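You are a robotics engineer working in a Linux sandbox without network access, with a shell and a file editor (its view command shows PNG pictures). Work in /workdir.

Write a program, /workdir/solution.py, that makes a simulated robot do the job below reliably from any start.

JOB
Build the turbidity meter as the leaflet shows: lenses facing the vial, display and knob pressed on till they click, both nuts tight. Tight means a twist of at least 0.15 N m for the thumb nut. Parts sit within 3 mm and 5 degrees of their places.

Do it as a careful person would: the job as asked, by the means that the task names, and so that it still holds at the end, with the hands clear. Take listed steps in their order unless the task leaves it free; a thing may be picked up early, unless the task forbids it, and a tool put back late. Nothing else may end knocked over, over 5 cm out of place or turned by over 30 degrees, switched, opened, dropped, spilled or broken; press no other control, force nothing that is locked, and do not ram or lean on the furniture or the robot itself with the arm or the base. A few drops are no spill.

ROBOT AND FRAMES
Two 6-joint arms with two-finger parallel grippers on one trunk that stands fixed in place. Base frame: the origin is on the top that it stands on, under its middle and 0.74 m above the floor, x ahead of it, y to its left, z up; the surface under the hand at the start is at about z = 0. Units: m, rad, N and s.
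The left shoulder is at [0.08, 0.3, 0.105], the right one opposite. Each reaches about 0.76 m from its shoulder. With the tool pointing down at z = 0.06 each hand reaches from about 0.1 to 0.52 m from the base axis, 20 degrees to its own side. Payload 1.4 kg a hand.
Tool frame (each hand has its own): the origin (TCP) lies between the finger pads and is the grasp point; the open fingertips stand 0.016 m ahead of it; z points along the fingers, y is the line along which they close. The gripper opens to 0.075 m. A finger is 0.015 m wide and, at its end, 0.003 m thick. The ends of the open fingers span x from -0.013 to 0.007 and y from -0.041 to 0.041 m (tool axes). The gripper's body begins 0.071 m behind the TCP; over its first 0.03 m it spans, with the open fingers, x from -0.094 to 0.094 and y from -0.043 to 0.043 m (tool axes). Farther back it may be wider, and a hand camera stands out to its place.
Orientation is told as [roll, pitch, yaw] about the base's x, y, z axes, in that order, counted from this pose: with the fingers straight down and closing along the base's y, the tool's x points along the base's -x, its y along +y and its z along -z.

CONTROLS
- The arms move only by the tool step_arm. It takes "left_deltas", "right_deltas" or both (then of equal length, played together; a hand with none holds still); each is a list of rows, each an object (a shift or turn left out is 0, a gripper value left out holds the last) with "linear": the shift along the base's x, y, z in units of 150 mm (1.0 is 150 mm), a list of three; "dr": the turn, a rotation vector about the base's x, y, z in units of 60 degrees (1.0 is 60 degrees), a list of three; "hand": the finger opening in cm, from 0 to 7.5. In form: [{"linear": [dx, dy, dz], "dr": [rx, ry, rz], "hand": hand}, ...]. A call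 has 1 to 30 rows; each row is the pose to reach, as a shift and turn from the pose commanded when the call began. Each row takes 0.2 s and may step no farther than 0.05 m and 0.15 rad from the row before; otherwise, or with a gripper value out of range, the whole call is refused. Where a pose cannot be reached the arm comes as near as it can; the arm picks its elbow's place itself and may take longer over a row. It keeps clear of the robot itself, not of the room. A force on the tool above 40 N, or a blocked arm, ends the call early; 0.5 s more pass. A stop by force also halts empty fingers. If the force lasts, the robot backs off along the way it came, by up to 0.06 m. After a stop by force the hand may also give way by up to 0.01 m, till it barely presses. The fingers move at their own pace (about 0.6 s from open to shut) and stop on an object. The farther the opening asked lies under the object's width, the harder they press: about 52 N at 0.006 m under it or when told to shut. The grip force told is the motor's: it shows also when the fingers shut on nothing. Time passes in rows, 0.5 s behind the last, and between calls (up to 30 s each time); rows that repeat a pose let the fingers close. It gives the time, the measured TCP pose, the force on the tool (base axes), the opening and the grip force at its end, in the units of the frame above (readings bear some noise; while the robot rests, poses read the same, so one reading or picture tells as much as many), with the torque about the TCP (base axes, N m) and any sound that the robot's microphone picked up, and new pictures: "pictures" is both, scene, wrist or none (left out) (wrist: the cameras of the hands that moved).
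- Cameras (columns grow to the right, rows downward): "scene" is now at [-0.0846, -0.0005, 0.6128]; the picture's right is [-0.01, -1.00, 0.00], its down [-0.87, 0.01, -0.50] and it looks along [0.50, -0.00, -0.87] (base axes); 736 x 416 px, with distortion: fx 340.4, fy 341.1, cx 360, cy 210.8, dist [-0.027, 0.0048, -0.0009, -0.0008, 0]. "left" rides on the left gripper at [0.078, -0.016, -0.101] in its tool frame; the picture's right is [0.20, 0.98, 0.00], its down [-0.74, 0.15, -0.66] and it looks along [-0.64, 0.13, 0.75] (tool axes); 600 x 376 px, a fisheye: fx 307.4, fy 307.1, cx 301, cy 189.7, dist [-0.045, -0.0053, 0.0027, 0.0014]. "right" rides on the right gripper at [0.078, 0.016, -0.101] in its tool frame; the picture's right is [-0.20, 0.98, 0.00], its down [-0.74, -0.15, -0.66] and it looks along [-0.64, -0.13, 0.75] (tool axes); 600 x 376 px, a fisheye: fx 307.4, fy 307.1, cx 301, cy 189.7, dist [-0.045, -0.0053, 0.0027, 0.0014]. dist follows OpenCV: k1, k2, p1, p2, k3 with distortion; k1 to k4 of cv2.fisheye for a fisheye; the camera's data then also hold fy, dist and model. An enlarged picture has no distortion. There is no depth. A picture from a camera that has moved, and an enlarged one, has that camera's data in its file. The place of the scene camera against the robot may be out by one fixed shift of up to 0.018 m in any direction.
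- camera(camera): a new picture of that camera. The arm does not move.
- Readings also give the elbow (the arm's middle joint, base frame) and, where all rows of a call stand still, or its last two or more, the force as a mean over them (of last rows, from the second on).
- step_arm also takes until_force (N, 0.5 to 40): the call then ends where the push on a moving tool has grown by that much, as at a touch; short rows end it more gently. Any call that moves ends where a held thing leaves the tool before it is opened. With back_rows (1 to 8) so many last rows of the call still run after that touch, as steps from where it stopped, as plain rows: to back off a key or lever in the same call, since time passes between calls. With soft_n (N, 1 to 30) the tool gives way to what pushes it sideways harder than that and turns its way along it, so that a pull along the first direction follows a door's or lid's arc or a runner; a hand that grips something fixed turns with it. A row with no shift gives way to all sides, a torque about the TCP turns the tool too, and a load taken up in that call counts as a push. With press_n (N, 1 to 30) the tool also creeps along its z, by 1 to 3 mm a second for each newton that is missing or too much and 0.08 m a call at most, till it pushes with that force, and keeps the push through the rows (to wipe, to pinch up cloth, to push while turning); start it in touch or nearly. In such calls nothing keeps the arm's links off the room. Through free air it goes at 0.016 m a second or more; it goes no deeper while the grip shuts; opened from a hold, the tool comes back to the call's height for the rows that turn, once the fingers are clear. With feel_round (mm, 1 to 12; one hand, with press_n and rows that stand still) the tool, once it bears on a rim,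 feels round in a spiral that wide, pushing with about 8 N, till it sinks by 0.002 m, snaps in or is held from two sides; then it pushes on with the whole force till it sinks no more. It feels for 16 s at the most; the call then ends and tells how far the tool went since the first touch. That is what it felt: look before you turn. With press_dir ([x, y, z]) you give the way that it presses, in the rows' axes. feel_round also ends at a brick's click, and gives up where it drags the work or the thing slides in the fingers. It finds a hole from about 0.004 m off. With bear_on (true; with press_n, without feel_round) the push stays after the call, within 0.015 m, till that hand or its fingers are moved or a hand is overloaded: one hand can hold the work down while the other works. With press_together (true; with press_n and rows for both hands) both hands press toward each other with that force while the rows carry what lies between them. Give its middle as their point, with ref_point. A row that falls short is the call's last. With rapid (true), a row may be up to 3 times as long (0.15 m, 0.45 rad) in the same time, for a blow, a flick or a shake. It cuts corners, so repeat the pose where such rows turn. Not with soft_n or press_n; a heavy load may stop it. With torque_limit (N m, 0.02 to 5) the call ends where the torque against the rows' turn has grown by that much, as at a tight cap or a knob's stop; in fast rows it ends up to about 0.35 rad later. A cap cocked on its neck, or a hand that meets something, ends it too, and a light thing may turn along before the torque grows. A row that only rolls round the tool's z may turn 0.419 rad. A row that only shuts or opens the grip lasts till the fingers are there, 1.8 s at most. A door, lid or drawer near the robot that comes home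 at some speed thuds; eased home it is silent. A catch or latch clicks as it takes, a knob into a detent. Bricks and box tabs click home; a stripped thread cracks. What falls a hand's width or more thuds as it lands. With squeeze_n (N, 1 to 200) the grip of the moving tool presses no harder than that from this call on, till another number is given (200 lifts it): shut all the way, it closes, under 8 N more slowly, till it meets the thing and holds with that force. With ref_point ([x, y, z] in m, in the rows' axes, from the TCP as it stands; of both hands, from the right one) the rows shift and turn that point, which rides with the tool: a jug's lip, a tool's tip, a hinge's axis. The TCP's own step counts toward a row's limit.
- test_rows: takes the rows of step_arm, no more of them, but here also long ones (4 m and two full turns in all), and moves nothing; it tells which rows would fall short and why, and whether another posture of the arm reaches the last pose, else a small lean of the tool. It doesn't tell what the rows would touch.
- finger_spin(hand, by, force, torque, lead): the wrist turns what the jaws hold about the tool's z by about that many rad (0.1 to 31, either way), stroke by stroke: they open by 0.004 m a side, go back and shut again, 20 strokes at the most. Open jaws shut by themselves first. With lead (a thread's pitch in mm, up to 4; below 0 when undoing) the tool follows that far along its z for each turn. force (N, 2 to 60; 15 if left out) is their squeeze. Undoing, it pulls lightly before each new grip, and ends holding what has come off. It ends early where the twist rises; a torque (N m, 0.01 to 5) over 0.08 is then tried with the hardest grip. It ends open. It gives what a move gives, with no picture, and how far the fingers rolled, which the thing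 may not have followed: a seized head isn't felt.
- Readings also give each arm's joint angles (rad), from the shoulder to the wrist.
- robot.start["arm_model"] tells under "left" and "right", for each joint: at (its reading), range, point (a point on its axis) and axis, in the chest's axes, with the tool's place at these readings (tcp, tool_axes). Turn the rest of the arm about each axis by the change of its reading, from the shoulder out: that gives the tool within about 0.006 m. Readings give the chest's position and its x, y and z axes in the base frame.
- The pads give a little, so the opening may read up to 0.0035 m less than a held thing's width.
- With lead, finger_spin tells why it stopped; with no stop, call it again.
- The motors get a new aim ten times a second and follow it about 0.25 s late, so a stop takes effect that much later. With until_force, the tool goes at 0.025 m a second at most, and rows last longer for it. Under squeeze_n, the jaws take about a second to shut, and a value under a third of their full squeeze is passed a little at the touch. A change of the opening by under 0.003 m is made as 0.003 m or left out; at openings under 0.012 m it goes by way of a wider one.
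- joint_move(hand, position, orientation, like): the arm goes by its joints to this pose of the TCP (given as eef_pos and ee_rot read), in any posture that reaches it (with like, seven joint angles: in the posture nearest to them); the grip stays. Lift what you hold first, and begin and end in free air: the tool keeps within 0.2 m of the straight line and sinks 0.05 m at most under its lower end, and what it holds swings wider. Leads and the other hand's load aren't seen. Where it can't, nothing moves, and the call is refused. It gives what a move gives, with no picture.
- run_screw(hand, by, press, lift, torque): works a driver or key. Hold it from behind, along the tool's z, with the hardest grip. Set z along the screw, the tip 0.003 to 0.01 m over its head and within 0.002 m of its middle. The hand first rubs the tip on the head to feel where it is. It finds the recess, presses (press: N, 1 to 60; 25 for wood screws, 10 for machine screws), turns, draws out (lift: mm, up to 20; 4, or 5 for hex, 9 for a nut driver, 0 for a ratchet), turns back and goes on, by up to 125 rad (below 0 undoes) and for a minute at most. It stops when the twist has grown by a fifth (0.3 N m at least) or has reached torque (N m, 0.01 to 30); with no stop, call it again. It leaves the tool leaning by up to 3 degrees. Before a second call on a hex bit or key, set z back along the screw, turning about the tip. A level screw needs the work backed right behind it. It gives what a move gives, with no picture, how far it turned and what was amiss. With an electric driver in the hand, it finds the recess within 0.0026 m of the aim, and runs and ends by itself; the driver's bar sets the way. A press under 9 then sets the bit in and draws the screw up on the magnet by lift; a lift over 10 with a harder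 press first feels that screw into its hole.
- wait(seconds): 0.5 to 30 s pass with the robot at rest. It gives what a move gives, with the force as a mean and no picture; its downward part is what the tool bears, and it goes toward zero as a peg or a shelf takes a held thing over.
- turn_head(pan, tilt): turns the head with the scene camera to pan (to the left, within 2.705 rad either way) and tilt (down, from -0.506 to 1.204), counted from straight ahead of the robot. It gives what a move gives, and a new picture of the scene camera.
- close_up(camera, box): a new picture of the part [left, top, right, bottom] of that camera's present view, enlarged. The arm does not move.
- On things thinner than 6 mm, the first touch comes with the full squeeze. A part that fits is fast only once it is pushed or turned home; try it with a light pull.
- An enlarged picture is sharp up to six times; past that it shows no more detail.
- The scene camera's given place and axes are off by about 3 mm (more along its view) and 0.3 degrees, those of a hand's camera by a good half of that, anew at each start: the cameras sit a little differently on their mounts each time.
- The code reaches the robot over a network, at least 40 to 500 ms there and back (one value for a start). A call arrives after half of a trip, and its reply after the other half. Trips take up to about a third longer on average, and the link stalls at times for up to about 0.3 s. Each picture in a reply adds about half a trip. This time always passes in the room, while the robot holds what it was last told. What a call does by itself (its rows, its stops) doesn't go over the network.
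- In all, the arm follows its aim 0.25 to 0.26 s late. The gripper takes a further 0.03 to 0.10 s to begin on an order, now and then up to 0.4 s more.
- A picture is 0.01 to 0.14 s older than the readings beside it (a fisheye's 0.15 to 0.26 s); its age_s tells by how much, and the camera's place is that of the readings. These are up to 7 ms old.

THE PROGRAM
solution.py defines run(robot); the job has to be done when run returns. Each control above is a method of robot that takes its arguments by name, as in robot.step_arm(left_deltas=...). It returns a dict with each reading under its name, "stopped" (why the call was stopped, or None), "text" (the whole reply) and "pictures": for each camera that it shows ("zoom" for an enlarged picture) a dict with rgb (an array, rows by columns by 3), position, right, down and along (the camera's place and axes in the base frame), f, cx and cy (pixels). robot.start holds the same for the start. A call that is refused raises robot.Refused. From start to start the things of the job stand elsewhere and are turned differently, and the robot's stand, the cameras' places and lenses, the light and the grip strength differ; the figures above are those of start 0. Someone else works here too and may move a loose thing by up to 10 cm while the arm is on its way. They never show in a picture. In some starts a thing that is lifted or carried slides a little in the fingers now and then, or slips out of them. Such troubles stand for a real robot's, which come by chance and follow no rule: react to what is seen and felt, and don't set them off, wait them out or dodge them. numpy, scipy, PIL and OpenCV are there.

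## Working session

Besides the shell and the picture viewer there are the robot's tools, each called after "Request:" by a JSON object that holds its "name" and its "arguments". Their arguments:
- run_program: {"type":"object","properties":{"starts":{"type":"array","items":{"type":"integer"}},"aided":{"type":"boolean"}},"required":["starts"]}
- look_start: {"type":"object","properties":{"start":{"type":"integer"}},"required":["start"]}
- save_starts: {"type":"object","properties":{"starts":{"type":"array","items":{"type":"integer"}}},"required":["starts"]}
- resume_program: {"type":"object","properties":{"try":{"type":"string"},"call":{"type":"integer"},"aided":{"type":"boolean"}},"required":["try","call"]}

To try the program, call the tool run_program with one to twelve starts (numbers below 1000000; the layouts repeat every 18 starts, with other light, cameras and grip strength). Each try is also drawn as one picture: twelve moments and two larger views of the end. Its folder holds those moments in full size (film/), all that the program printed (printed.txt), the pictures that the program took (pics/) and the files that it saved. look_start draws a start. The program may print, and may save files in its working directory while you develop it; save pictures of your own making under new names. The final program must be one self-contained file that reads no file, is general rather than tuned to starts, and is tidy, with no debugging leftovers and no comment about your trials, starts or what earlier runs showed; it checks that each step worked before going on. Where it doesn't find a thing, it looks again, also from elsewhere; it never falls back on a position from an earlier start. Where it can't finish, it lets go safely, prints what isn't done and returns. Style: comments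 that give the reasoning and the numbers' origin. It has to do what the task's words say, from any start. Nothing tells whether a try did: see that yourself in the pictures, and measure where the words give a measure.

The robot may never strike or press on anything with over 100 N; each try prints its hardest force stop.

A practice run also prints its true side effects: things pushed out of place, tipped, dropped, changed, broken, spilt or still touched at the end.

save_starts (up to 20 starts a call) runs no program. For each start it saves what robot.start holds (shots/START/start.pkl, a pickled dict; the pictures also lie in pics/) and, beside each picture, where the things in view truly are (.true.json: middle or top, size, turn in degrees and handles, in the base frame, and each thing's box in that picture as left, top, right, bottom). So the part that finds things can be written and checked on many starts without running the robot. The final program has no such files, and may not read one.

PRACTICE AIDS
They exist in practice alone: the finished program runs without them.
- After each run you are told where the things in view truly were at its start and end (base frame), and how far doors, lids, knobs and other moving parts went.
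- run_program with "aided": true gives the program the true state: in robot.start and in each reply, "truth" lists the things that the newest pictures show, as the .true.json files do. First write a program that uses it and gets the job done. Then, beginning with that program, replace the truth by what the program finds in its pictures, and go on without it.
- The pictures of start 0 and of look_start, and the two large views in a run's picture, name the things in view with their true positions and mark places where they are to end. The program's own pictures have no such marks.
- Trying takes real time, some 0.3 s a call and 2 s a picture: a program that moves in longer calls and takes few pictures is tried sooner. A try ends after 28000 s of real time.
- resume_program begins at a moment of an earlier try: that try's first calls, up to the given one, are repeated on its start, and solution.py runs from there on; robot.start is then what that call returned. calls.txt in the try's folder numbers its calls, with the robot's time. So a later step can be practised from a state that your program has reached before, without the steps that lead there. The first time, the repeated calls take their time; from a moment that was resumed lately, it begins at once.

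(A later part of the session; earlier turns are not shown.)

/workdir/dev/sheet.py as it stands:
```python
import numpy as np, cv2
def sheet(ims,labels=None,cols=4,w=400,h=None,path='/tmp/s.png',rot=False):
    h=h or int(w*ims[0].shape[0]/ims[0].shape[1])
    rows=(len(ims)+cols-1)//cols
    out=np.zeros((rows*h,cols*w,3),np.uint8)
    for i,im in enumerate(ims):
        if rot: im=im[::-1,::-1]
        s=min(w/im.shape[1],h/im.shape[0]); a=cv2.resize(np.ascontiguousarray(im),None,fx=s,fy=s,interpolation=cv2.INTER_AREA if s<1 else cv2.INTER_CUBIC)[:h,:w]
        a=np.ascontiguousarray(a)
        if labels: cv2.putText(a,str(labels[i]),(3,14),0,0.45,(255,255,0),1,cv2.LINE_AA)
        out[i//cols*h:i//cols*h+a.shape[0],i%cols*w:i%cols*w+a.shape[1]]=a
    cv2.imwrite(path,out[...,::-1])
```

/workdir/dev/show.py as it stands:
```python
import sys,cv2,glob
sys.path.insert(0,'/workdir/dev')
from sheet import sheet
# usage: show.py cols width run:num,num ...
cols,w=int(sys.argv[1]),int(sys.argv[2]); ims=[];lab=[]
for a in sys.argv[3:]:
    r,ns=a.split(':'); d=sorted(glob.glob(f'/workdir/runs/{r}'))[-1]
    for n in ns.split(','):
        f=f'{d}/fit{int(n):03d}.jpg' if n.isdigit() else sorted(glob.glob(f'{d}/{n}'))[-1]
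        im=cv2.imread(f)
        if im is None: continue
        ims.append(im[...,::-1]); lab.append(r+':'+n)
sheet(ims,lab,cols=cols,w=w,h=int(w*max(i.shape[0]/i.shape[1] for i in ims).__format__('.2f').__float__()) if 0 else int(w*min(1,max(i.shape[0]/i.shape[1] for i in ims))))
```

```bash
cd /workdir; cat runs/022_start10/log.txt | cut -c1-380; cat runs/022_start10/printed.txt | tail -5
```

```text
scatter left 20 z [ 0. -0.] x [-0.05  1.  ] strain 0 crowd inf gap 26 | every row is in reach
scatter left 20 z [ 0.01 -0.17] x [-0.04  0.98] strain 0 crowd 2.3 gap 19 | every row is in reach
scatter left 20 z [-0.01  0.17] x [-0.04  0.98] strain 1.4 crowd inf gap 30 | every row is in reach
scatter left 20 z [ 0.02 -0.34] x [-0.04  0.94] strain 0 crowd 1.3 gap 12 | every row is in reach
scatter left 20 z [ 0.02 -0.47] x [-0.04  0.88] strain 0 crowd 1.3 gap 11 | every row is in reach
scatter left 8.1 z [0. 0.] x [-1.   -0.05] strain 0 crowd inf gap 7 | every row is in reach
scatter left 8.1 z [0.17 0.01] x [-0.98 -0.04] strain 0 crowd inf gap 0 | every row is in reach
scatter left 8.1 z [-0.17 -0.01] x [-0.98 -0.04] strain 0 crowd inf gap 21 | every row is in reach
scatter left 8.1 z [0.34 0.02] x [-0.94 -0.04] strain 0 crowd inf gap 0 | every row is in reach
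scatter left 8.1 z [-0.34 -0.02] x [-0.94 -0.04] strain 0 crowd inf gap 38 | every row is in reach
scatter left 8.1 z [0.47 0.02] x [-0.88 -0.04] strain 0 crowd inf gap 0 | every row is in reach
scatter left 8.1 z [-0.47 -0.02] x [-0.88 -0.04] strain 0 crowd inf gap 47 | every row is in reach
scatter left 8.1 z [-0. -0.] x [1.   0.05] strain 0 crowd inf gap 0 | left hand would fall short: row 8 (row 8: joint 6 at its end (1 is at the shoulder); short by 0.014 m and 2.531 rad; another posture of the arm reaches the last pose)
scatter left 8.1 z [-0.17 -0.01] x [0.98 0.04] strain 0 crowd 2.1 gap 9 | left hand would fall short: row 8 (row 8: joint 6 at its end (1 is at the shoulder); short by 0.013 m and 2.513 rad; another posture of the arm reaches the last pose)
scatter left 8.1 z [0.17 0.01] x [0.98 0.04] strain 0 crowd inf gap 0 | left hand would fall short: row 8 (row 8: joint 6 at its end (1 is at the shoulder); short by 0.014 m and 2.548 rad; another posture of the arm reaches the last pose)
scatter left 8.1 z [-0.34 -0.02] x [0.94 0.04] strain 0 crowd 1.2 gap 26 | left hand would fall short: row 8 (row 8: joint 6 at its end (1 is at the shoulder); short by 0.013 m and 2.478 rad; another posture of the arm reaches the last pose)
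scatter left 8.1 z [0.34 0.02] x [0.94 0.04] strain 0 crowd inf gap 0 | left hand would fall short: row 8 (row 8: joint 6 at its end (1 is at the shoulder); short by 0.014 m and 2.566 rad; another posture of the arm reaches the last pose)
scatter left 8.1 z [-0.47 -0.02] x [0.88 0.04] strain 0 crowd 1.6 gap 36 | every row is in reach
scatter left 8.1 z [0.47 0.02] x [0.88 0.04] strain 0 crowd inf gap 0 | left hand would fall short: row 8 (row 8: joint 6 at its end (1 is at the shoulder); short by 0.014 m and 2.566 rad; another posture of the arm reaches the last pose)
#166 t=238 step l n=30 [435.1 425.6 216.1] F [-4.1 -1.7 -3.2] Tz 0.03 w 25.9 0.1  
#167 t=243 step l n=21 [-28.  682.8 220.3] F [-0.5  3.4  1.9] Tz 0.05 w 25.9 0.0  
scatter right 20 z [-0.  0.] x [ 0.05 -1.  ] strain 0 crowd 1.2 gap 11 | right hand would fall short: row 7 (row 7: joint 4 at its end (1 is at the shoulder); short by 0.117 m and 5.044 rad; another posture of the arm reaches the last pose)
scatter right 20 z [-0.01  0.17] x [ 0.04 -0.98] strain 0 crowd 2.1 gap 14 | right hand would fall short: row 7 (row 7: joint 4 at its end (1 is at the shoulder); short by 0.11 m and 4.747 rad; another posture of the arm reaches the last pose)
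scatter right 20 z [ 0.01 -0.17] x [ 0.04 -0.98] strain 0 crowd 1.2 gap 11 | right hand would fall short: row 7 (row 7: joint 4 at its end (1 is at the shoulder); short by 0.118 m and 5.149 rad; another posture of the arm reaches the last pose)
scatter right 20 z [-0.02  0.34] x [ 0.04 -0.94] strain 0 crowd inf gap 21 | right hand would fall short: row 7 (row 7: joint 4 at its end (1 is at the shoulder); short by 0.105 m and 4.573 rad; another posture of the arm reaches the last pose)
scatter right 20 z [ 0.02 -0.34] x [ 0.04 -0.94] strain 0.4 crowd 1.2 gap 11 | right hand would fall short: row 7 (row 7: joint 4 at its end (1 is at the shoulder); short by 0.12 m and 5.253 rad; another posture of the arm reaches the last pose)
scatter right 20 z [-0.02  0.47] x [ 0.04 -0.88] strain 0 crowd inf gap 29 | right hand would fall short: row 7 (row 7: joint 4 at its end (1 is at the shoulder); short by 0.118 m and 4.416 rad; another posture of the arm reaches the last pose)
scatter right 8.1 z [0. 0.] x [-1.   -0.05] strain 0 crowd inf gap 7 | every row is in reach
scatter right 8.1 z [0.17 0.01] x [-0.98 -0.04] strain 0 crowd inf gap 0 | every row is in reach
scatter right 8.1 z [-0.17 -0.01] x [-0.98 -0.04] strain 0 crowd inf gap 21 | every row is in reach
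scatter right 8.1 z [0.34 0.02] x [-0.94 -0.04] strain 0 crowd inf gap 0 | every row is in reach
scatter right 8.1 z [-0.34 -0.02] x [-0.94 -0.04] strain 0 crowd inf gap 38 | every row is in reach
scatter right 8.1 z [0.47 0.02] x [-0.88 -0.04] strain 0 crowd inf gap 0 | every row is in reach
scatter right 8.1 z [-0.47 -0.02] x [-0.88 -0.04] strain 0 crowd inf gap 47 | every row is in reach
scatter right 8.1 z [-0. -0.] x [1.   0.05] strain 0 crowd inf gap 0 | right hand would fall short: row 5, 8 (row 5: joint 4 at its end (1 is at the shoulder); short by 0.12 m and 3.962 rad; no clear posture reaches the last pose from here; it does with the tool turned by [0.262, 0.0, 0.0] rad about the base axes)
scatter right 8.1 z [-0.17 -0.01] x [0.98 0.04] strain 0 crowd 2.1 gap 9 | right hand would fall short: row 5 (row 5: joint 4 at its end (1 is at the shoulder); short by 0.122 m and 3.84 rad; another posture of the arm reaches the last pose)
scatter right 8.1 z [0.17 0.01] x [0.98 0.04] strain 0 crowd inf gap 0 | right hand would fall short: row 5, 6, 7, 8 (row 5: joint 4 at its end (1 is at the shoulder); short by 0.138 m and 4.067 rad; no clear posture reaches the last pose from here; it does with the tool turned by [0.0, 0.262, 0.017] rad about the base axes)
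scatter right 8.1 z [-0.34 -0.02] x [0.94 0.04] strain 0.6 crowd 1.2 gap 26 | right hand would fall short: row 5 (row 5: joint 4 at its end (1 is at the shoulder); short by 0.124 m and 3.752 rad; another posture of the arm reaches the last pose)
scatter right 8.1 z [0.34 0.02] x [0.94 0.04] strain 0 crowd inf gap 0 | right hand would fall short: row 5, 6, 7, 8 (row 5: joint 4 at its end (1 is at the shoulder); short by 0.141 m and 4.311 rad; no clear posture reaches the last pose from here; it does with the tool turned by [0.489, 0.0, 0.175] rad about the base axes)
scatter right 8.1 z [0.47 0.02] x [0.88 0.04] strain 0 crowd inf gap 0 | right hand would fall short: row 6, 8 (row 6: joint 4 at its end (1 is at the shoulder); short by 0.145 m and 4.992 rad; no clear posture reaches the last pose from here; it does with the tool turned by [0.471, 0.0, 0.227] rad about the base axes)
vial left 24.8 z [0. 0.] x [-1.   -0.05] strain 0.6 crowd 0.0 gap 23 | every row is in reach
vial left 24.8 z [0.34 0.02] x [-0.94 -0.04] strain 0.4 crowd inf gap 7 | every row is in reach
vial left 24.8 z [0. 0.] x [-0.92 -0.38] strain 0.3 crowd 0.0 gap 39 | every row is in reach
vial left 24.8 z [-0.32 -0.13] x [-0.87 -0.36] strain 0 crowd 0.0 gap 56 | every row is in reach
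vial left 24.8 z [-0.  0.] x [ 0.95 -0.3 ] strain 0.3 crowd 0.0 gap 17 | left hand would fall short: ro
vial left 24.8 z [ 0.33 -0.1 ] x [ 0.9  -0.28] strain 0 crowd inf gap 0 | left hand would fall short: ro
vial left 24.8 z [-0. -0.] x [1.   0.05] strain 0.4 crowd inf gap 5 | left hand would fall short: ro
vial left 24.8 z [-0.34 -0.02] x [0.94 0.04] strain 1.4 crowd 0.0 gap 31 | left hand would fall short: ro
vial left 24.8 z [0.34 0.02] x [0.94 0.04] strain 0.2 crowd inf gap 0 | left hand would fall short: ro
vial left 24.8 z [-0. -0.] x [0.92 0.38] strain 0.8 crowd 0.0 gap 30 | left hand would fall short: ro
vial left 24.8 z [-0.32 -0.13] x [0.87 0.36] strain 0 crowd 0.0 gap 35 | left hand would fall short: ro
vial left 24.8 z [-0. -0.] x [0.74 0.68] strain 1.1 crowd 0.0 gap 36 | left hand would fall short: ro
vial left 24.8 z [-0.25 -0.23] x [0.69 0.64] strain 0 crowd 0.0 gap 41 | left hand would fall short: ro
vial left 24.8 z [-0. -0.] x [0.46 0.89] strain 1.4 crowd 0.0 gap 39 | left hand would fall short: ro
vial left 24.8 z [-0.16 -0.3 ] x [0.43 0.83] strain 0 crowd 0.0 gap 39 | left hand would fall short: ro
vial left 24.8 z [-0.04 -0.34] x [0.12 0.93] strain 0 crowd 0.0 gap 27 | left hand would fall short: ro
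vial left 24.8 z [ 0.07 -0.33] x [-0.21  0.92] strain 0 crowd 0.0 gap 13 | every row is in reach
vial left 24.8 z [ 0.18 -0.29] x [-0.51  0.79] strain 0 crowd inf gap 0 | every row is in reach
vial left 24.8 z [ 0. -0.] x [-0.79  0.61] strain 1.3 crowd 0.0 gap 26 | every row is in reach
vial left 24.8 z [ 0.27 -0.21] x [-0.75  0.57] strain 0 crowd inf gap 0 | every row is in reach
vial left 24.8 z [ 0. -0.] x [-0.95  0.3 ] strain 1.0 crowd 0.0 gap 21 | every row is in reach
vial left 24.8 z [ 0.33 -0.1 ] x [-0.9   0.28] strain 0 crowd inf gap 0 | every row is in reach
vial right 24.8 z [0. 0.] x [-1.   -0.05] strain 0 crowd 0.0 gap 23 | every row is in reach
vial right 24.8 z [0.34 0.02] x [-0.94 -0.04] strain 0 crowd inf gap 7 | every row is in reach
vial right 24.8 z [-0.34 -0.02] x [-0.94 -0.04] strain 0.7 crowd 0.0 gap 48 | every row is in reach
vial right 24.8 z [0. 0.] x [-0.92 -0.38] strain 0 crowd 0.0 gap 39 | every row is in reach
vial right 24.8 z [0.32 0.13] x [-0.87 -0.36] strain 0 crowd 0.0 gap 25 | every row is in reach
vial right 24.8 z [-0.32 -0.13] x [-0.87 -0.36] strain 1.4 crowd 0.0 gap 56 | every row is in reach
vial right 24.8 z [0. 0.] x [-0.74 -0.68] strain 0 crowd 0.0 gap 37 | every row is in reach
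vial right 24.8 z [0.25 0.23] x [-0.69 -0.64] strain 0 crowd 0.0 gap 36 | every row is in reach
vial right 24.8 z [0. 0.] x [-0.46 -0.89] strain 0 crowd 0.0 gap 39 | every row is in reach
vial right 24.8 z [0.16 0.3 ] x [-0.43 -0.83] strain 0 crowd 0.0 gap 40 | every row is in reach
vial right 24.8 z [0. 0.] x [-0.13 -0.99] strain 0 crowd 0.0 gap 30 | right hand would fall short: r
vial right 24.8 z [0.04 0.34] x [-0.12 -0.93] strain 0 crowd 0.0 gap 43 | right hand would fall short: r
vial right 24.8 z [-0.  0.] x [ 0.22 -0.98] strain 0 crowd 0.0 gap 17 | right hand would fall short: r
vial right 24.8 z [-0.07  0.33] x [ 0.21 -0.92] strain 0 crowd 0.0 gap 30 | right hand would fall short: r
vial right 24.8 z [-0.  0.] x [ 0.54 -0.84] strain 0 crowd inf gap 8 | right hand would fall short: r
vial right 24.8 z [-0.18  0.29] x [ 0.51 -0.79] strain 0 crowd 0.0 gap 39 | right hand would fall short: r
vial right 24.8 z [-0.  0.] x [ 0.79 -0.61] strain 0 crowd 0.0 gap 22 | right hand would fall short: r
vial right 24.8 z [-0.27  0.21] x [ 0.75 -0.57] strain 0 crowd 0.0 gap 53 | right hand would fall short: r
vial right 24.8 z [ 0.27 -0.21] x [ 0.75 -0.57] strain 0.9 crowd inf gap 0 | right hand would fall short: r
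vial right 24.8 z [-0.  0.] x [ 0.95 -0.3 ] strain 0 crowd 0.0 gap 17 | right hand would fall short: r
vial right 24.8 z [-0.33  0.1 ] x [ 0.9  -0.28] strain 0 crowd 0.0 gap 48 | right hand would fall short: r
vial right 24.8 z [ 0.33 -0.1 ] x [ 0.9  -0.28] strain 0.1 crowd inf gap 0 | right hand would fall short: r
vial right 24.8 z [-0. -0.] x [1.   0.05] strain 0 crowd inf gap 5 | right hand would fall short: r
vial right 24.8 z [-0.34 -0.02] x [0.94 0.04] strain 1.1 crowd 0.0 gap 31 | right hand would fall short: r
vial right 24.8 z [0.34 0.02] x [0.94 0.04] strain 0 crowd inf gap 0 | right hand would fall short: r
vial right 24.8 z [0.32 0.13] x [0.87 0.36] strain 0 crowd 0.0 gap 17 | right hand would fall short: r
vial right 24.8 z [-0.18  0.29] x [-0.51  0.79] strain 0.9 crowd 0.0 gap 50 | every row is in reach
vial right 24.8 z [ 0. -0.] x [-0.79  0.61] strain 0 crowd 0.0 gap 26 | every row is in reach
vial right 24.8 z [-0.27  0.21] x [-0.75  0.57] strain 0 crowd 0.0 gap 61 | every row is in reach
vial right 24.8 z [ 0. -0.] x [-0.95  0.3 ] strain 0 crowd 0.0 gap 21 | every row is in reach
vial right 24.8 z [ 0.33 -0.1 ] x [-0.9   0.28] strain 0.4 crowd inf gap 0 | right hand would fall short: r
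vial right 24.8 z [-0.33  0.1 ] x [-0.9   0.28] strain 0 crowd 0.0 gap 57 | every row is in reach
hood left 40 z [0. 0.] x [-1.   -0.05] strain 0 crowd 0.0 gap 23 | every row is in reach
hood left 40 z [0.34 0.02] x [-0.94 -0.05] strain 0 crowd inf gap 8 | every row is in reach
hood left 40 z [-0.34 -0.02] x [-0.94 -0.05] strain 0.8 crowd 0.0 gap 48 | every row is in reach
hood left 40 z [0. 0.] x [-0.92 -0.39] strain 0 crowd 0.0 gap 39 | every row is in reach
hood left 40 z [0.32 0.13] x [-0.87 -0.36] strain 1.4 crowd 0.0 gap 25 | every row is in reach
hood left 40 z [-0.32 -0.13] x [-0.87 -0.36] strain 0 crowd 0.0 gap 56 | every row is in reach
hood left 40 z [-0.  0.] x [ 0.96 -0.3 ] strain 0.3 crowd 0.0 gap 17 | left hand would fall short: ro
hood left 40 z [ 0.33 -0.1 ] x [ 0.9  -0.28] strain 0 crowd inf gap 0 | left hand would fall short: ro
hood left 40 z [-0. -0.] x [1.   0.05] strain 0 crowd inf gap 5 | left hand would fall short: ro
hood left 40 z [-0.34 -0.02] x [0.94 0.05] strain 0.7 crowd 0.0 gap 31 | left hand would fall short: ro
hood left 40 z [0.34 0.02] x [0.94 0.05] strain 0 crowd inf gap 0 | left hand would fall short: ro
hood left 40 z [-0. -0.] x [0.92 0.39] strain 0.1 crowd 0.0 gap 31 | left hand would fall short: ro
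hood left 40 z [-0.32 -0.13] x [0.87 0.36] strain 0 crowd 0.0 gap 35 | left hand would fall short: ro
hood left 40 z [-0. -0.] x [0.73 0.68] strain 0.4 crowd 0.0 gap 36 | left hand would fall short: ro
hood left 40 z [-0.25 -0.23] x [0.69 0.64] strain 0 crowd 0.0 gap 41 | left hand would fall short: ro
hood left 40 z [-0. -0.] x [0.46 0.89] strain 0.7 crowd 0.0 gap 39 | left hand would fall short: ro
hood left 40 z [-0.16 -0.3 ] x [0.43 0.84] strain 0 crowd 0.0 gap 39 | left hand would fall short: ro
hood left 40 z [-0. -0.] x [0.12 0.99] strain 0.9 crowd 0.0 gap 37 | left hand would fall short: ro
hood left 40 z [-0.04 -0.34] x [0.12 0.93] strain 0 crowd 0.0 gap 27 | left hand would fall short: ro
hood left 40 z [ 0. -0.] x [-0.22  0.98] strain 0.9 crowd 0.0 gap 36 | every row is in reach
hood left 40 z [ 0.08 -0.33] x [-0.21  0.92] strain 0 crowd 0.1 gap 13 | every row is in reach
hood left 40 z [ 0. -0.] x [-0.54  0.84] strain 0.8 crowd 0.0 gap 17 | every row is in reach
hood left 40 z [ 0.19 -0.29] x [-0.51  0.79] strain 0 crowd inf gap 0 | every row is in reach
hood left 40 z [ 0. -0.] x [-0.8  0.6] strain 0.6 crowd 0.0 gap 26 | every row is in reach
hood left 40 z [ 0.27 -0.21] x [-0.75  0.57] strain 0 crowd inf gap 0 | every row is in reach
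hood left 40 z [ 0. -0.] x [-0.96  0.3 ] strain 0.3 crowd 0.0 gap 21 | every row is in reach
hood left 40 z [ 0.33 -0.1 ] x [-0.9   0.28] strain 0 crowd inf gap 0 | every row is in reach
hood right 40 z [0. 0.] x [-1.   -0.05] strain 0 crowd 0.0 gap 23 | every row is in reach
hood right 40 z [0.34 0.02] x [-0.94 -0.05] strain 0 crowd inf gap 8 | every row is in reach
hood right 40 z [-0.34 -0.02] x [-0.94 -0.05] strain 0.0 crowd 0.0 gap 48 | every row is in reach
hood right 40 z [0. 0.] x [-0.92 -0.39] strain 0 crowd 0.0 gap 39 | every row is in reach
hood right 40 z [0.32 0.13] x [-0.87 -0.36] strain 0 crowd 0.0 gap 25 | every row is in reach
hood right 40 z [-0.32 -0.13] x [-0.87 -0.36] strain 0.8 crowd 0.0 gap 56 | every row is in reach
hood right 40 z [0. 0.] x [-0.73 -0.68] strain 0 crowd 0.0 gap 37 | every row is in reach
hood right 40 z [0.25 0.23] x [-0.69 -0.64] strain 0 crowd 0.0 gap 36 | every row is in reach
hood right 40 z [-0.25 -0.23] x [-0.69 -0.64] strain 1.3 crowd 0.0 gap 44 | every row is in reach
hood right 40 z [0. 0.] x [-0.46 -0.89] strain 0 crowd 0.0 gap 39 | every row is in reach
hood right 40 z [0.16 0.3 ] x [-0.43 -0.84] strain 0 crowd 0.0 gap 40 | every row is in reach
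hood right 40 z [0. 0.] x [-0.12 -0.99] strain 0 crowd 0.0 gap 31 | right hand would fall short: r
hood right 40 z [0.04 0.34] x [-0.12 -0.93] strain 0 crowd 0.0 gap 44 | right hand would fall short: r
hood right 40 z [-0.  0.] x [ 0.22 -0.98] strain 0 crowd 0.0 gap 16 | right hand would fall short: r
hood right 40 z [-0.08  0.33] x [ 0.21 -0.92] strain 0 crowd 0.0 gap 30 | right hand would fall short: r
hood right 40 z [ 0.08 -0.33] x [ 0.21 -0.92] strain 1.4 crowd inf gap 0 | right hand would fall short: r
hood right 40 z [-0.  0.] x [ 0.54 -0.84] strain 0 crowd inf gap 8 | right hand would fall short: r
hood right 40 z [-0.19  0.29] x [ 0.51 -0.79] strain 0 crowd 0.0 gap 39 | right hand would fall short: r
hood right 40 z [ 0.19 -0.29] x [ 0.51 -0.79] strain 0.9 crowd inf gap 0 | right hand would fall short: r
hood right 40 z [-0.  0.] x [ 0.8 -0.6] strain 0 crowd 0.0 gap 22 | right hand would fall short: r
hood right 40 z [-0.27  0.21] x [ 0.75 -0.57] strain 0 crowd 0.0 gap 53 | right hand would fall short: r
hood right 40 z [ 0.27 -0.21] x [ 0.75 -0.57] strain 0.3 crowd inf gap 0 | right hand would fall short: r
hood right 40 z [-0.  0.] x [ 0.96 -0.3 ] strain 0 crowd 0.0 gap 17 | right hand would fall short: r
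hood right 40 z [-0.33  0.1 ] x [ 0.9  -0.28] strain 0 crowd 0.0 gap 48 | right hand would fall short: r
hood right 40 z [ 0.33 -0.1 ] x [ 0.9  -0.28] strain 0 crowd inf gap 0 | right hand would fall short: r
hood right 40 z [-0. -0.] x [1.   0.05] strain 0 crowd inf gap 5 | right hand would fall short: r
hood right 40 z [-0.34 -0.02] x [0.94 0.05] strain 1.0 crowd 0.0 gap 31 | right hand would fall short: r
hood right 40 z [0.34 0.02] x [0.94 0.05] strain 0 crowd inf gap 0 | right hand would fall short: r
hood right 40 z [0.32 0.13] x [0.87 0.36] strain 0 crowd 0.0 gap 17 | right hand would fall short: r
hood right 40 z [-0.19  0.29] x [-0.51  0.79] strain 0.9 crowd 0.0 gap 50 | every row is in reach
hood right 40 z [ 0. -0.] x [-0.8  0.6] strain 0 crowd 0.0 gap 26 | every row is in reach
hood right 40 z [-0.27  0.21] x [-0.75  0.57] strain 0 crowd 0.0 gap 61 | every row is in reach
hood right 40 z [ 0. -0.] x [-0.96  0.3 ] strain 0 crowd 0.0 gap 21 | every row is in reach
hood right 40 z [ 0.33 -0.1 ] x [-0.9   0.28] strain 0 crowd inf gap 0 | right hand would fall short: r
hood right 40 z [-0.33  0.1 ] x [-0.9   0.28] strain 0 crowd 0.0 gap 57 | every row is in reach
```

```bash
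cd /workdir; grep -h -B3 "TROUBLE.*not where" runs/021_*/log.txt runs/017_*/log.txt | grep -E "fit|TROUBLE" | cut -c1-60 | head -40; for k in vial cover nut knob hood; do echo -n "$k: "; grep -h " $k q=" runs/021_*/log.txt runs/017_*/log.txt | sed 's/.*q=\([0-9.]*\) n=\([0-9]*\).*/\1 \2/' | awk '$2>30{print $1}' | sort -n | awk '{a[NR]=$1} END{print NR, a[1],a[int(NR*.05)+1],a[int(NR*.1)+1],a[int(NR*.25)],a[int(NR*.5)],a[int(NR*.9)]}'; done
```

```text
   fit201 nut q=0.00 n=122 d [-0.32 -0.53 -0.13  0.01 -0.   
TROUBLE the nut is not where it was
   fit234 vial q=0.48 n=220 d [ 1.38 -1.11  0.56  0.09 -0.35
TROUBLE the vial is not where it was
   fit239 vial q=0.47 n=220 d [ 0.84 -0.48  0.1   0.06 -0.31
TROUBLE the vial is not where it was
   fit244 vial q=0.46 n=217 d [ 1.04 -0.8   0.56  0.13 -0.36
TROUBLE the vial is not where it was
   fit248 knob q=0.89 n=182 d [ 0.04 -0.04 -0.11  0.02  0.03
   fit249 vial q=0.50 n=216 d [ 1.87 -0.91  0.41  0.22 -0.32
TROUBLE the vial is not where it was
   fit254 vial q=0.47 n=218 d [ 1.01 -0.86  0.44  0.1  -0.25
TROUBLE the vial is not where it was
   fit61 lamp q=0.26 n=159 d [-0.32  3.64 -0.17 -0.06  0.15 
   fit62 lamp q=0.19 n=219 d [-1.53  2.48 -0.33 -0.13 -0.05 
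TROUBLE the lamp is not where it was
   fit119 lamp q=0.35 n=158 d [-0.02  2.38  0.05 -0.09 -0.05
   fit120 lamp q=0.38 n=242 d [ 6.45  1.69  1.04 -0.17  0.01
TROUBLE the lamp is not where it was
   fit171 lamp q=0.38 n=164 d [ 6.11  1.22  0.65  0.18 -0.01
   fit172 lamp q=0.30 n=222 d [-0.76  0.95 -0.01 -0.   -0.05
TROUBLE the lamp is not where it was
   fit231 lamp q=0.35 n=158 d [-0.63  1.84 -0.   -0.07 -0.05
   fit232 lamp q=0.39 n=242 d [ 6.17  1.24  0.53 -0.13 -0.02
TROUBLE the lamp is not where it was
   fit291 lamp q=0.38 n=164 d [ 6.5   0.21  0.8  -0.18  0.  
   fit292 lamp q=0.39 n=207 d [ 5.85 -0.13  0.96  0.03 -0.05
TROUBLE the lamp is not where it was
   fit348 lamp q=0.39 n=161 d [ 6.98 -1.32  0.63  0.17  0.06
   fit349 lamp q=0.32 n=219 d [ 6.94 -1.31  0.67  0.12  0.04
TROUBLE the lamp is not where it was
   fit391 lamp q=0.31 n=158 d [ 7.21 -4.34  1.69  0.12 -0.57
   fit392 lamp q=0.26 n=218 d [ 7.57 -4.07  0.22 -0.01  0.18
TROUBLE the lamp is not where it was
   fit450 lamp q=0.38 n=162 d [ 6.33 -0.41  0.6   0.15 -0.03
   fit451 lamp q=0.29 n=219 d [-0.37 -0.76 -0.03 -0.01  0.04
TROUBLE the lamp is not where it was
   fit573 lamp q=0.32 n=158 d [ 7.15 -4.47  1.38  0.11 -0.51
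   fit574 lamp q=0.20 n=218 d [ 7.36 -4.32  0.38  0.05  0.09
TROUBLE the lamp is not where it was
vial: 114 0.12 0.17 0.20 0.47 0.76 0.86
cover: 304 0.26 0.49 0.59 0.70 0.75 0.86
nut: 425 0.00 0.56 0.61 0.70 0.82 0.93
knob: 199 0.14 0.72 0.78 0.81 0.87 0.92
hood: 229 0.25 0.70 0.73 0.84 0.91 0.93
```

```bash
cd /workdir; python3 dev/show.py 2 700 runs/021_start15:234,249; grep -n " vial q=" runs/021_start15/log.txt | cut -c1-110 | tail -22
```

```text
845:   fit236 vial q=0.74 n=244 d [-0.95 -0.55  0.14  0.09 -0.15  2.18] sd [0.49 0.16 0.51 0.1  0.14 3.72] 0.0
855:   fit239 vial q=0.47 n=220 d [ 0.84 -0.48  0.1   0.06 -0.31 -0.08] sd [0.29 0.1  0.57 0.11 0.16 4.03] 0.1
861:   fit240 vial q=0.22 n=245 d [-5.17  2.21  0.01 -0.01  0.   -0.  ] sd [0.52 0.21 0.52 0.14 0.15 5.01] 0.1
863:   fit241 vial q=0.73 n=244 d [-1.17  1.25  0.11  0.04 -0.18  2.53] sd [0.49 0.15 0.51 0.1  0.14 3.47] 0.0
872:   fit244 vial q=0.46 n=217 d [ 1.04 -0.8   0.56  0.13 -0.36 -2.58] sd [0.34 0.11 0.68 0.12 0.16 2.71] 0.1
878:   fit245 vial q=0.20 n=245 d [ 0.71  1.19 -0.01  0.   -0.01  0.  ] sd [0.51 0.2  0.51 0.14 0.15 5.01] 0.1
880:   fit246 vial q=0.74 n=244 d [-1.73  0.86  0.11  0.04 -0.16  2.18] sd [0.49 0.15 0.5  0.1  0.14 3.47] 0.0
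888:   fit249 vial q=0.50 n=216 d [ 1.87 -0.91  0.41  0.22 -0.32  0.36] sd [0.31 0.11 0.63 0.11 0.14 3.22] 0.1
894:   fit250 vial q=0.20 n=245 d [ 0.07  0.77 -0.01 -0.01  0.    0.  ] sd [0.51 0.19 0.51 0.14 0.15 5.01] 0.1
896:   fit251 vial q=0.75 n=244 d [ 0.06  0.56  0.1   0.03 -0.16  2.12] sd [0.48 0.15 0.5  0.1  0.14 3.5 ] 0.0
905:   fit254 vial q=0.47 n=218 d [ 1.01 -0.86  0.44  0.1  -0.25 -2.79] sd [0.34 0.11 0.66 0.12 0.15 2.77] 0.1
911:   fit255 vial q=0.75 n=244 d [-0.41  0.25  0.1   0.04 -0.14  2.09] sd [0.48 0.15 0.49 0.1  0.14 3.53] 0.0
919:   fit258 vial q=0.83 n=216 d [ 2.61 -0.57 -1.16  0.02 -0.18 -0.18] sd [0.26 0.08 0.51 0.09 0.14 4.05] 0.0
923:   fit259 vial q=0.82 n=222 d [-0.37 -0.56 -1.01  0.01 -0.01 -1.02] sd [0.26 0.08 0.47 0.09 0.14 4.  ] 0.0
927:   fit260 vial q=0.84 n=220 d [ 0.05  0.02 -0.49 -0.02 -0.12 -0.35] sd [0.25 0.08 0.47 0.08 0.14 3.99] 0.0
932:   fit261 vial q=0.79 n=200 d [-0.57 -0.54 -0.4   0.85 -1.12  0.02] sd [0.22 0.08 0.36 0.1  0.15 0.7 ] 0.0
933:   fit262 vial q=0.80 n=200 d [-0.48 -0.53 -0.74  0.9  -1.25  0.05] sd [0.32 0.09 0.57 0.11 0.15 1.  ] 0.1
937:   fit265 vial q=0.87 n=201 d [-0.09 -0.    0.06  0.1  -0.04  0.01] sd [0.22 0.07 0.36 0.1  0.14 0.7 ] 0.0
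938:   fit266 vial q=0.57 n=200 d [-7.71 -0.33 16.94  0.24 -8.98  0.08] sd [0.35 0.09 0.71 0.2  0.18 0.97] 0.2
943:   fit269 vial q=0.84 n=201 d [-0.02 -0.06  0.06  0.12  0.01  0.01] sd [0.22 0.07 0.36 0.1  0.14 0.7 ] 0.1
944:   fit270 vial q=0.63 n=226 d [ 8.72 -0.2   7.17 -1.89 21.15  1.4 ] sd [0.34 0.1  0.6  0.34 0.2  0.89] 0.2
959:   fit272 vial q=0.87 n=136 d [ 1.82  0.42 -1.68 -0.12 -0.11  0.02] sd [0.56 0.2  0.62 0.21 0.55 2.  ] 0.2Traceback (most recent call last):
  File "/workdir/dev/show.py", line 7, in <module>
    r,ns=a.split(':'); d=sorted(glob.glob(f'/workdir/runs/{r}'))[-1]
                         ~~~~~~~~~~~~~~~~~~~~~~~~~~~~~~~~~~~~~~~^^^^
IndexError: list index out of range
```

View /tmp/s.png

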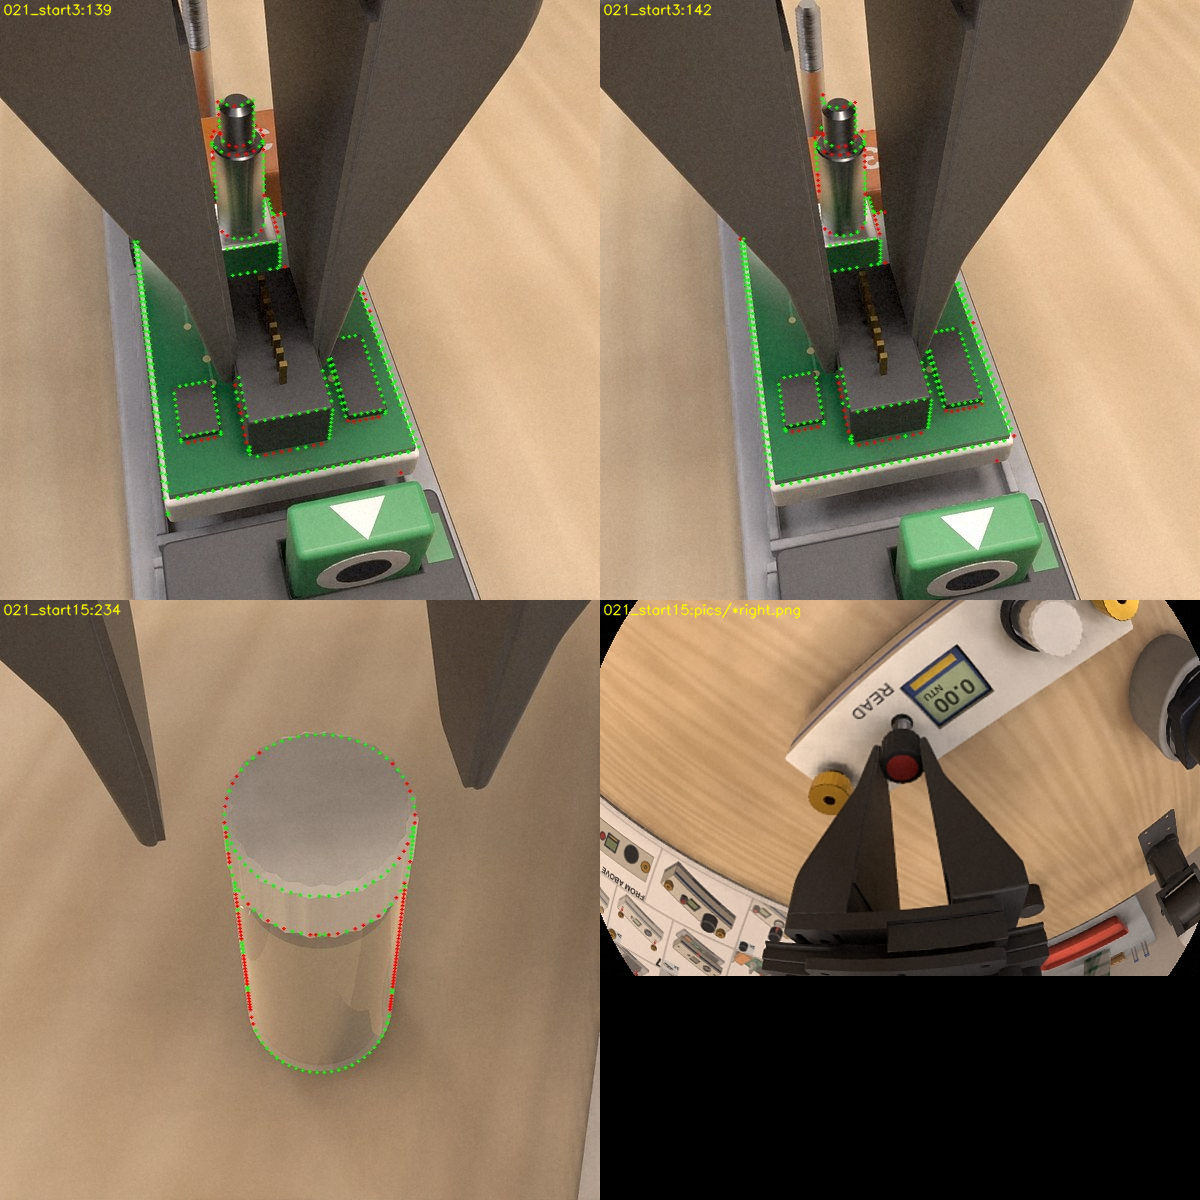

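```bash
cd /workdir; grep -n -B6 -A6 "robot's body" runs/021_start5/log.txt | cut -c1-330 | head -30; grep -n -A4 "RANGE" runs/021_start1/log.txt | grep -E "RANGE" ; cat dev/show.py
```

```text
87-#44 t=86 step l n=2 [184.8 245.   23.5] F [ 0.2 -0.3  1.2] Tz 0.01 w 70.0 0.0  
88-#45 t=87 step l n=1 [184.6 244.7  23.5] F [ 0.8 -0.1  0.2] Tz -0.02 w 56.9 57.9 {'squeeze_n': 200} 
89-#46 t=88 step l n=2 [183.3 245.7  30.7] F [ 0.2 -0.2 -0.7] Tz -0.02 w 56.9 58.0  
90-   fit43 block q=0.81 n=260 d [-0.44  0.25 -0.16  0.04 -0.09  0.11] sd [0.22 0.08 0.31 0.23 0.2  0.14] 0.0s
91-   fit44 block q=0.81 n=260 d [-0.48  0.27 -0.12  0.04 -0.11  0.12] sd [0.31 0.1  0.44 0.24 0.21 0.15] 0.1s
92-#48 t=90 step l n=12 [185.9 232.5  34.1] F [ 0.7  0.3 -0.9] Tz -0.02 w 56.9 58.2  
93:      TEXT left hand out of reach, approached as far as the arm can: row 3 (row 3: the arm would meet the robot's body; short by 0.009 m and 0.052 rad)
94:      KEYS {'left hand out of reach, approached as far as the arm can': "row 3 (row 3: the arm would meet the robot's body; short by 0.009 m and 0.052 rad)"}
95-TROUBLE the left arm was stopped on its way: out of reach
96-#49 t=92 step l n=10 [187.4 231.7 132.5] F [ 1.3 -1.4  0.4] Tz -0.01 w 56.9 58.1  
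97-#50 t=96 step l n=14 [197.7 100.5  38.7] F [-0.2 -0.6  0.2] Tz 0.02 w 56.9 58.2  
98-   fit45 group q=0.77 n=260 d [-1.07 -1.21  0.05  0.07 -0.11  0.  ] sd [0.3  0.25 0.33 0.21 0.24 0.19] 0.1s
99-   fit46 cover q=0.29 n=260 d [ 0.25  0.33  0.85  0.07  0.2  -0.07] sd [0.54 0.46 0.32 0.18 0.19 0.23] 0.1s
100-   fit47 display q=0.00 n=0 d [0. 0. 0. 0. 0. 0.] sd [0.74 0.43 0.72 0.24 0.27 0.33] 0.0s
478:  RANGE left 0 4.09
645:  RANGE left 28 1.2
import sys,cv2,glob
sys.path.insert(0,'/workdir/dev')
from sheet import sheet
# usage: show.py cols width run:num,num ...
cols,w=int(sys.argv[1]),int(sys.argv[2]); ims=[];lab=[]
for a in sys.argv[3:]:
    r,ns=a.split(':'); d=sorted(glob.glob(f'/workdir/runs/{r}'))[-1]
    for n in ns.split(','):
        f=f'{d}/fit{int(n):03d}.jpg' if n.isdigit() else sorted(glob.glob(f'{d}/{n}'))[-1]
        im=cv2.imread(f)
        if im is None: continue
        ims.append(im[...,::-1]); lab.append(r+':'+n)
sheet(ims,lab,cols=cols,w=w,h=int(w*max(i.shape[0]/i.shape[1] for i in ims).__format__('.2f').__float__()) if 0 else int(w*min(1,max(i.shape[0]/i.shape[1] for i in ims))))
```

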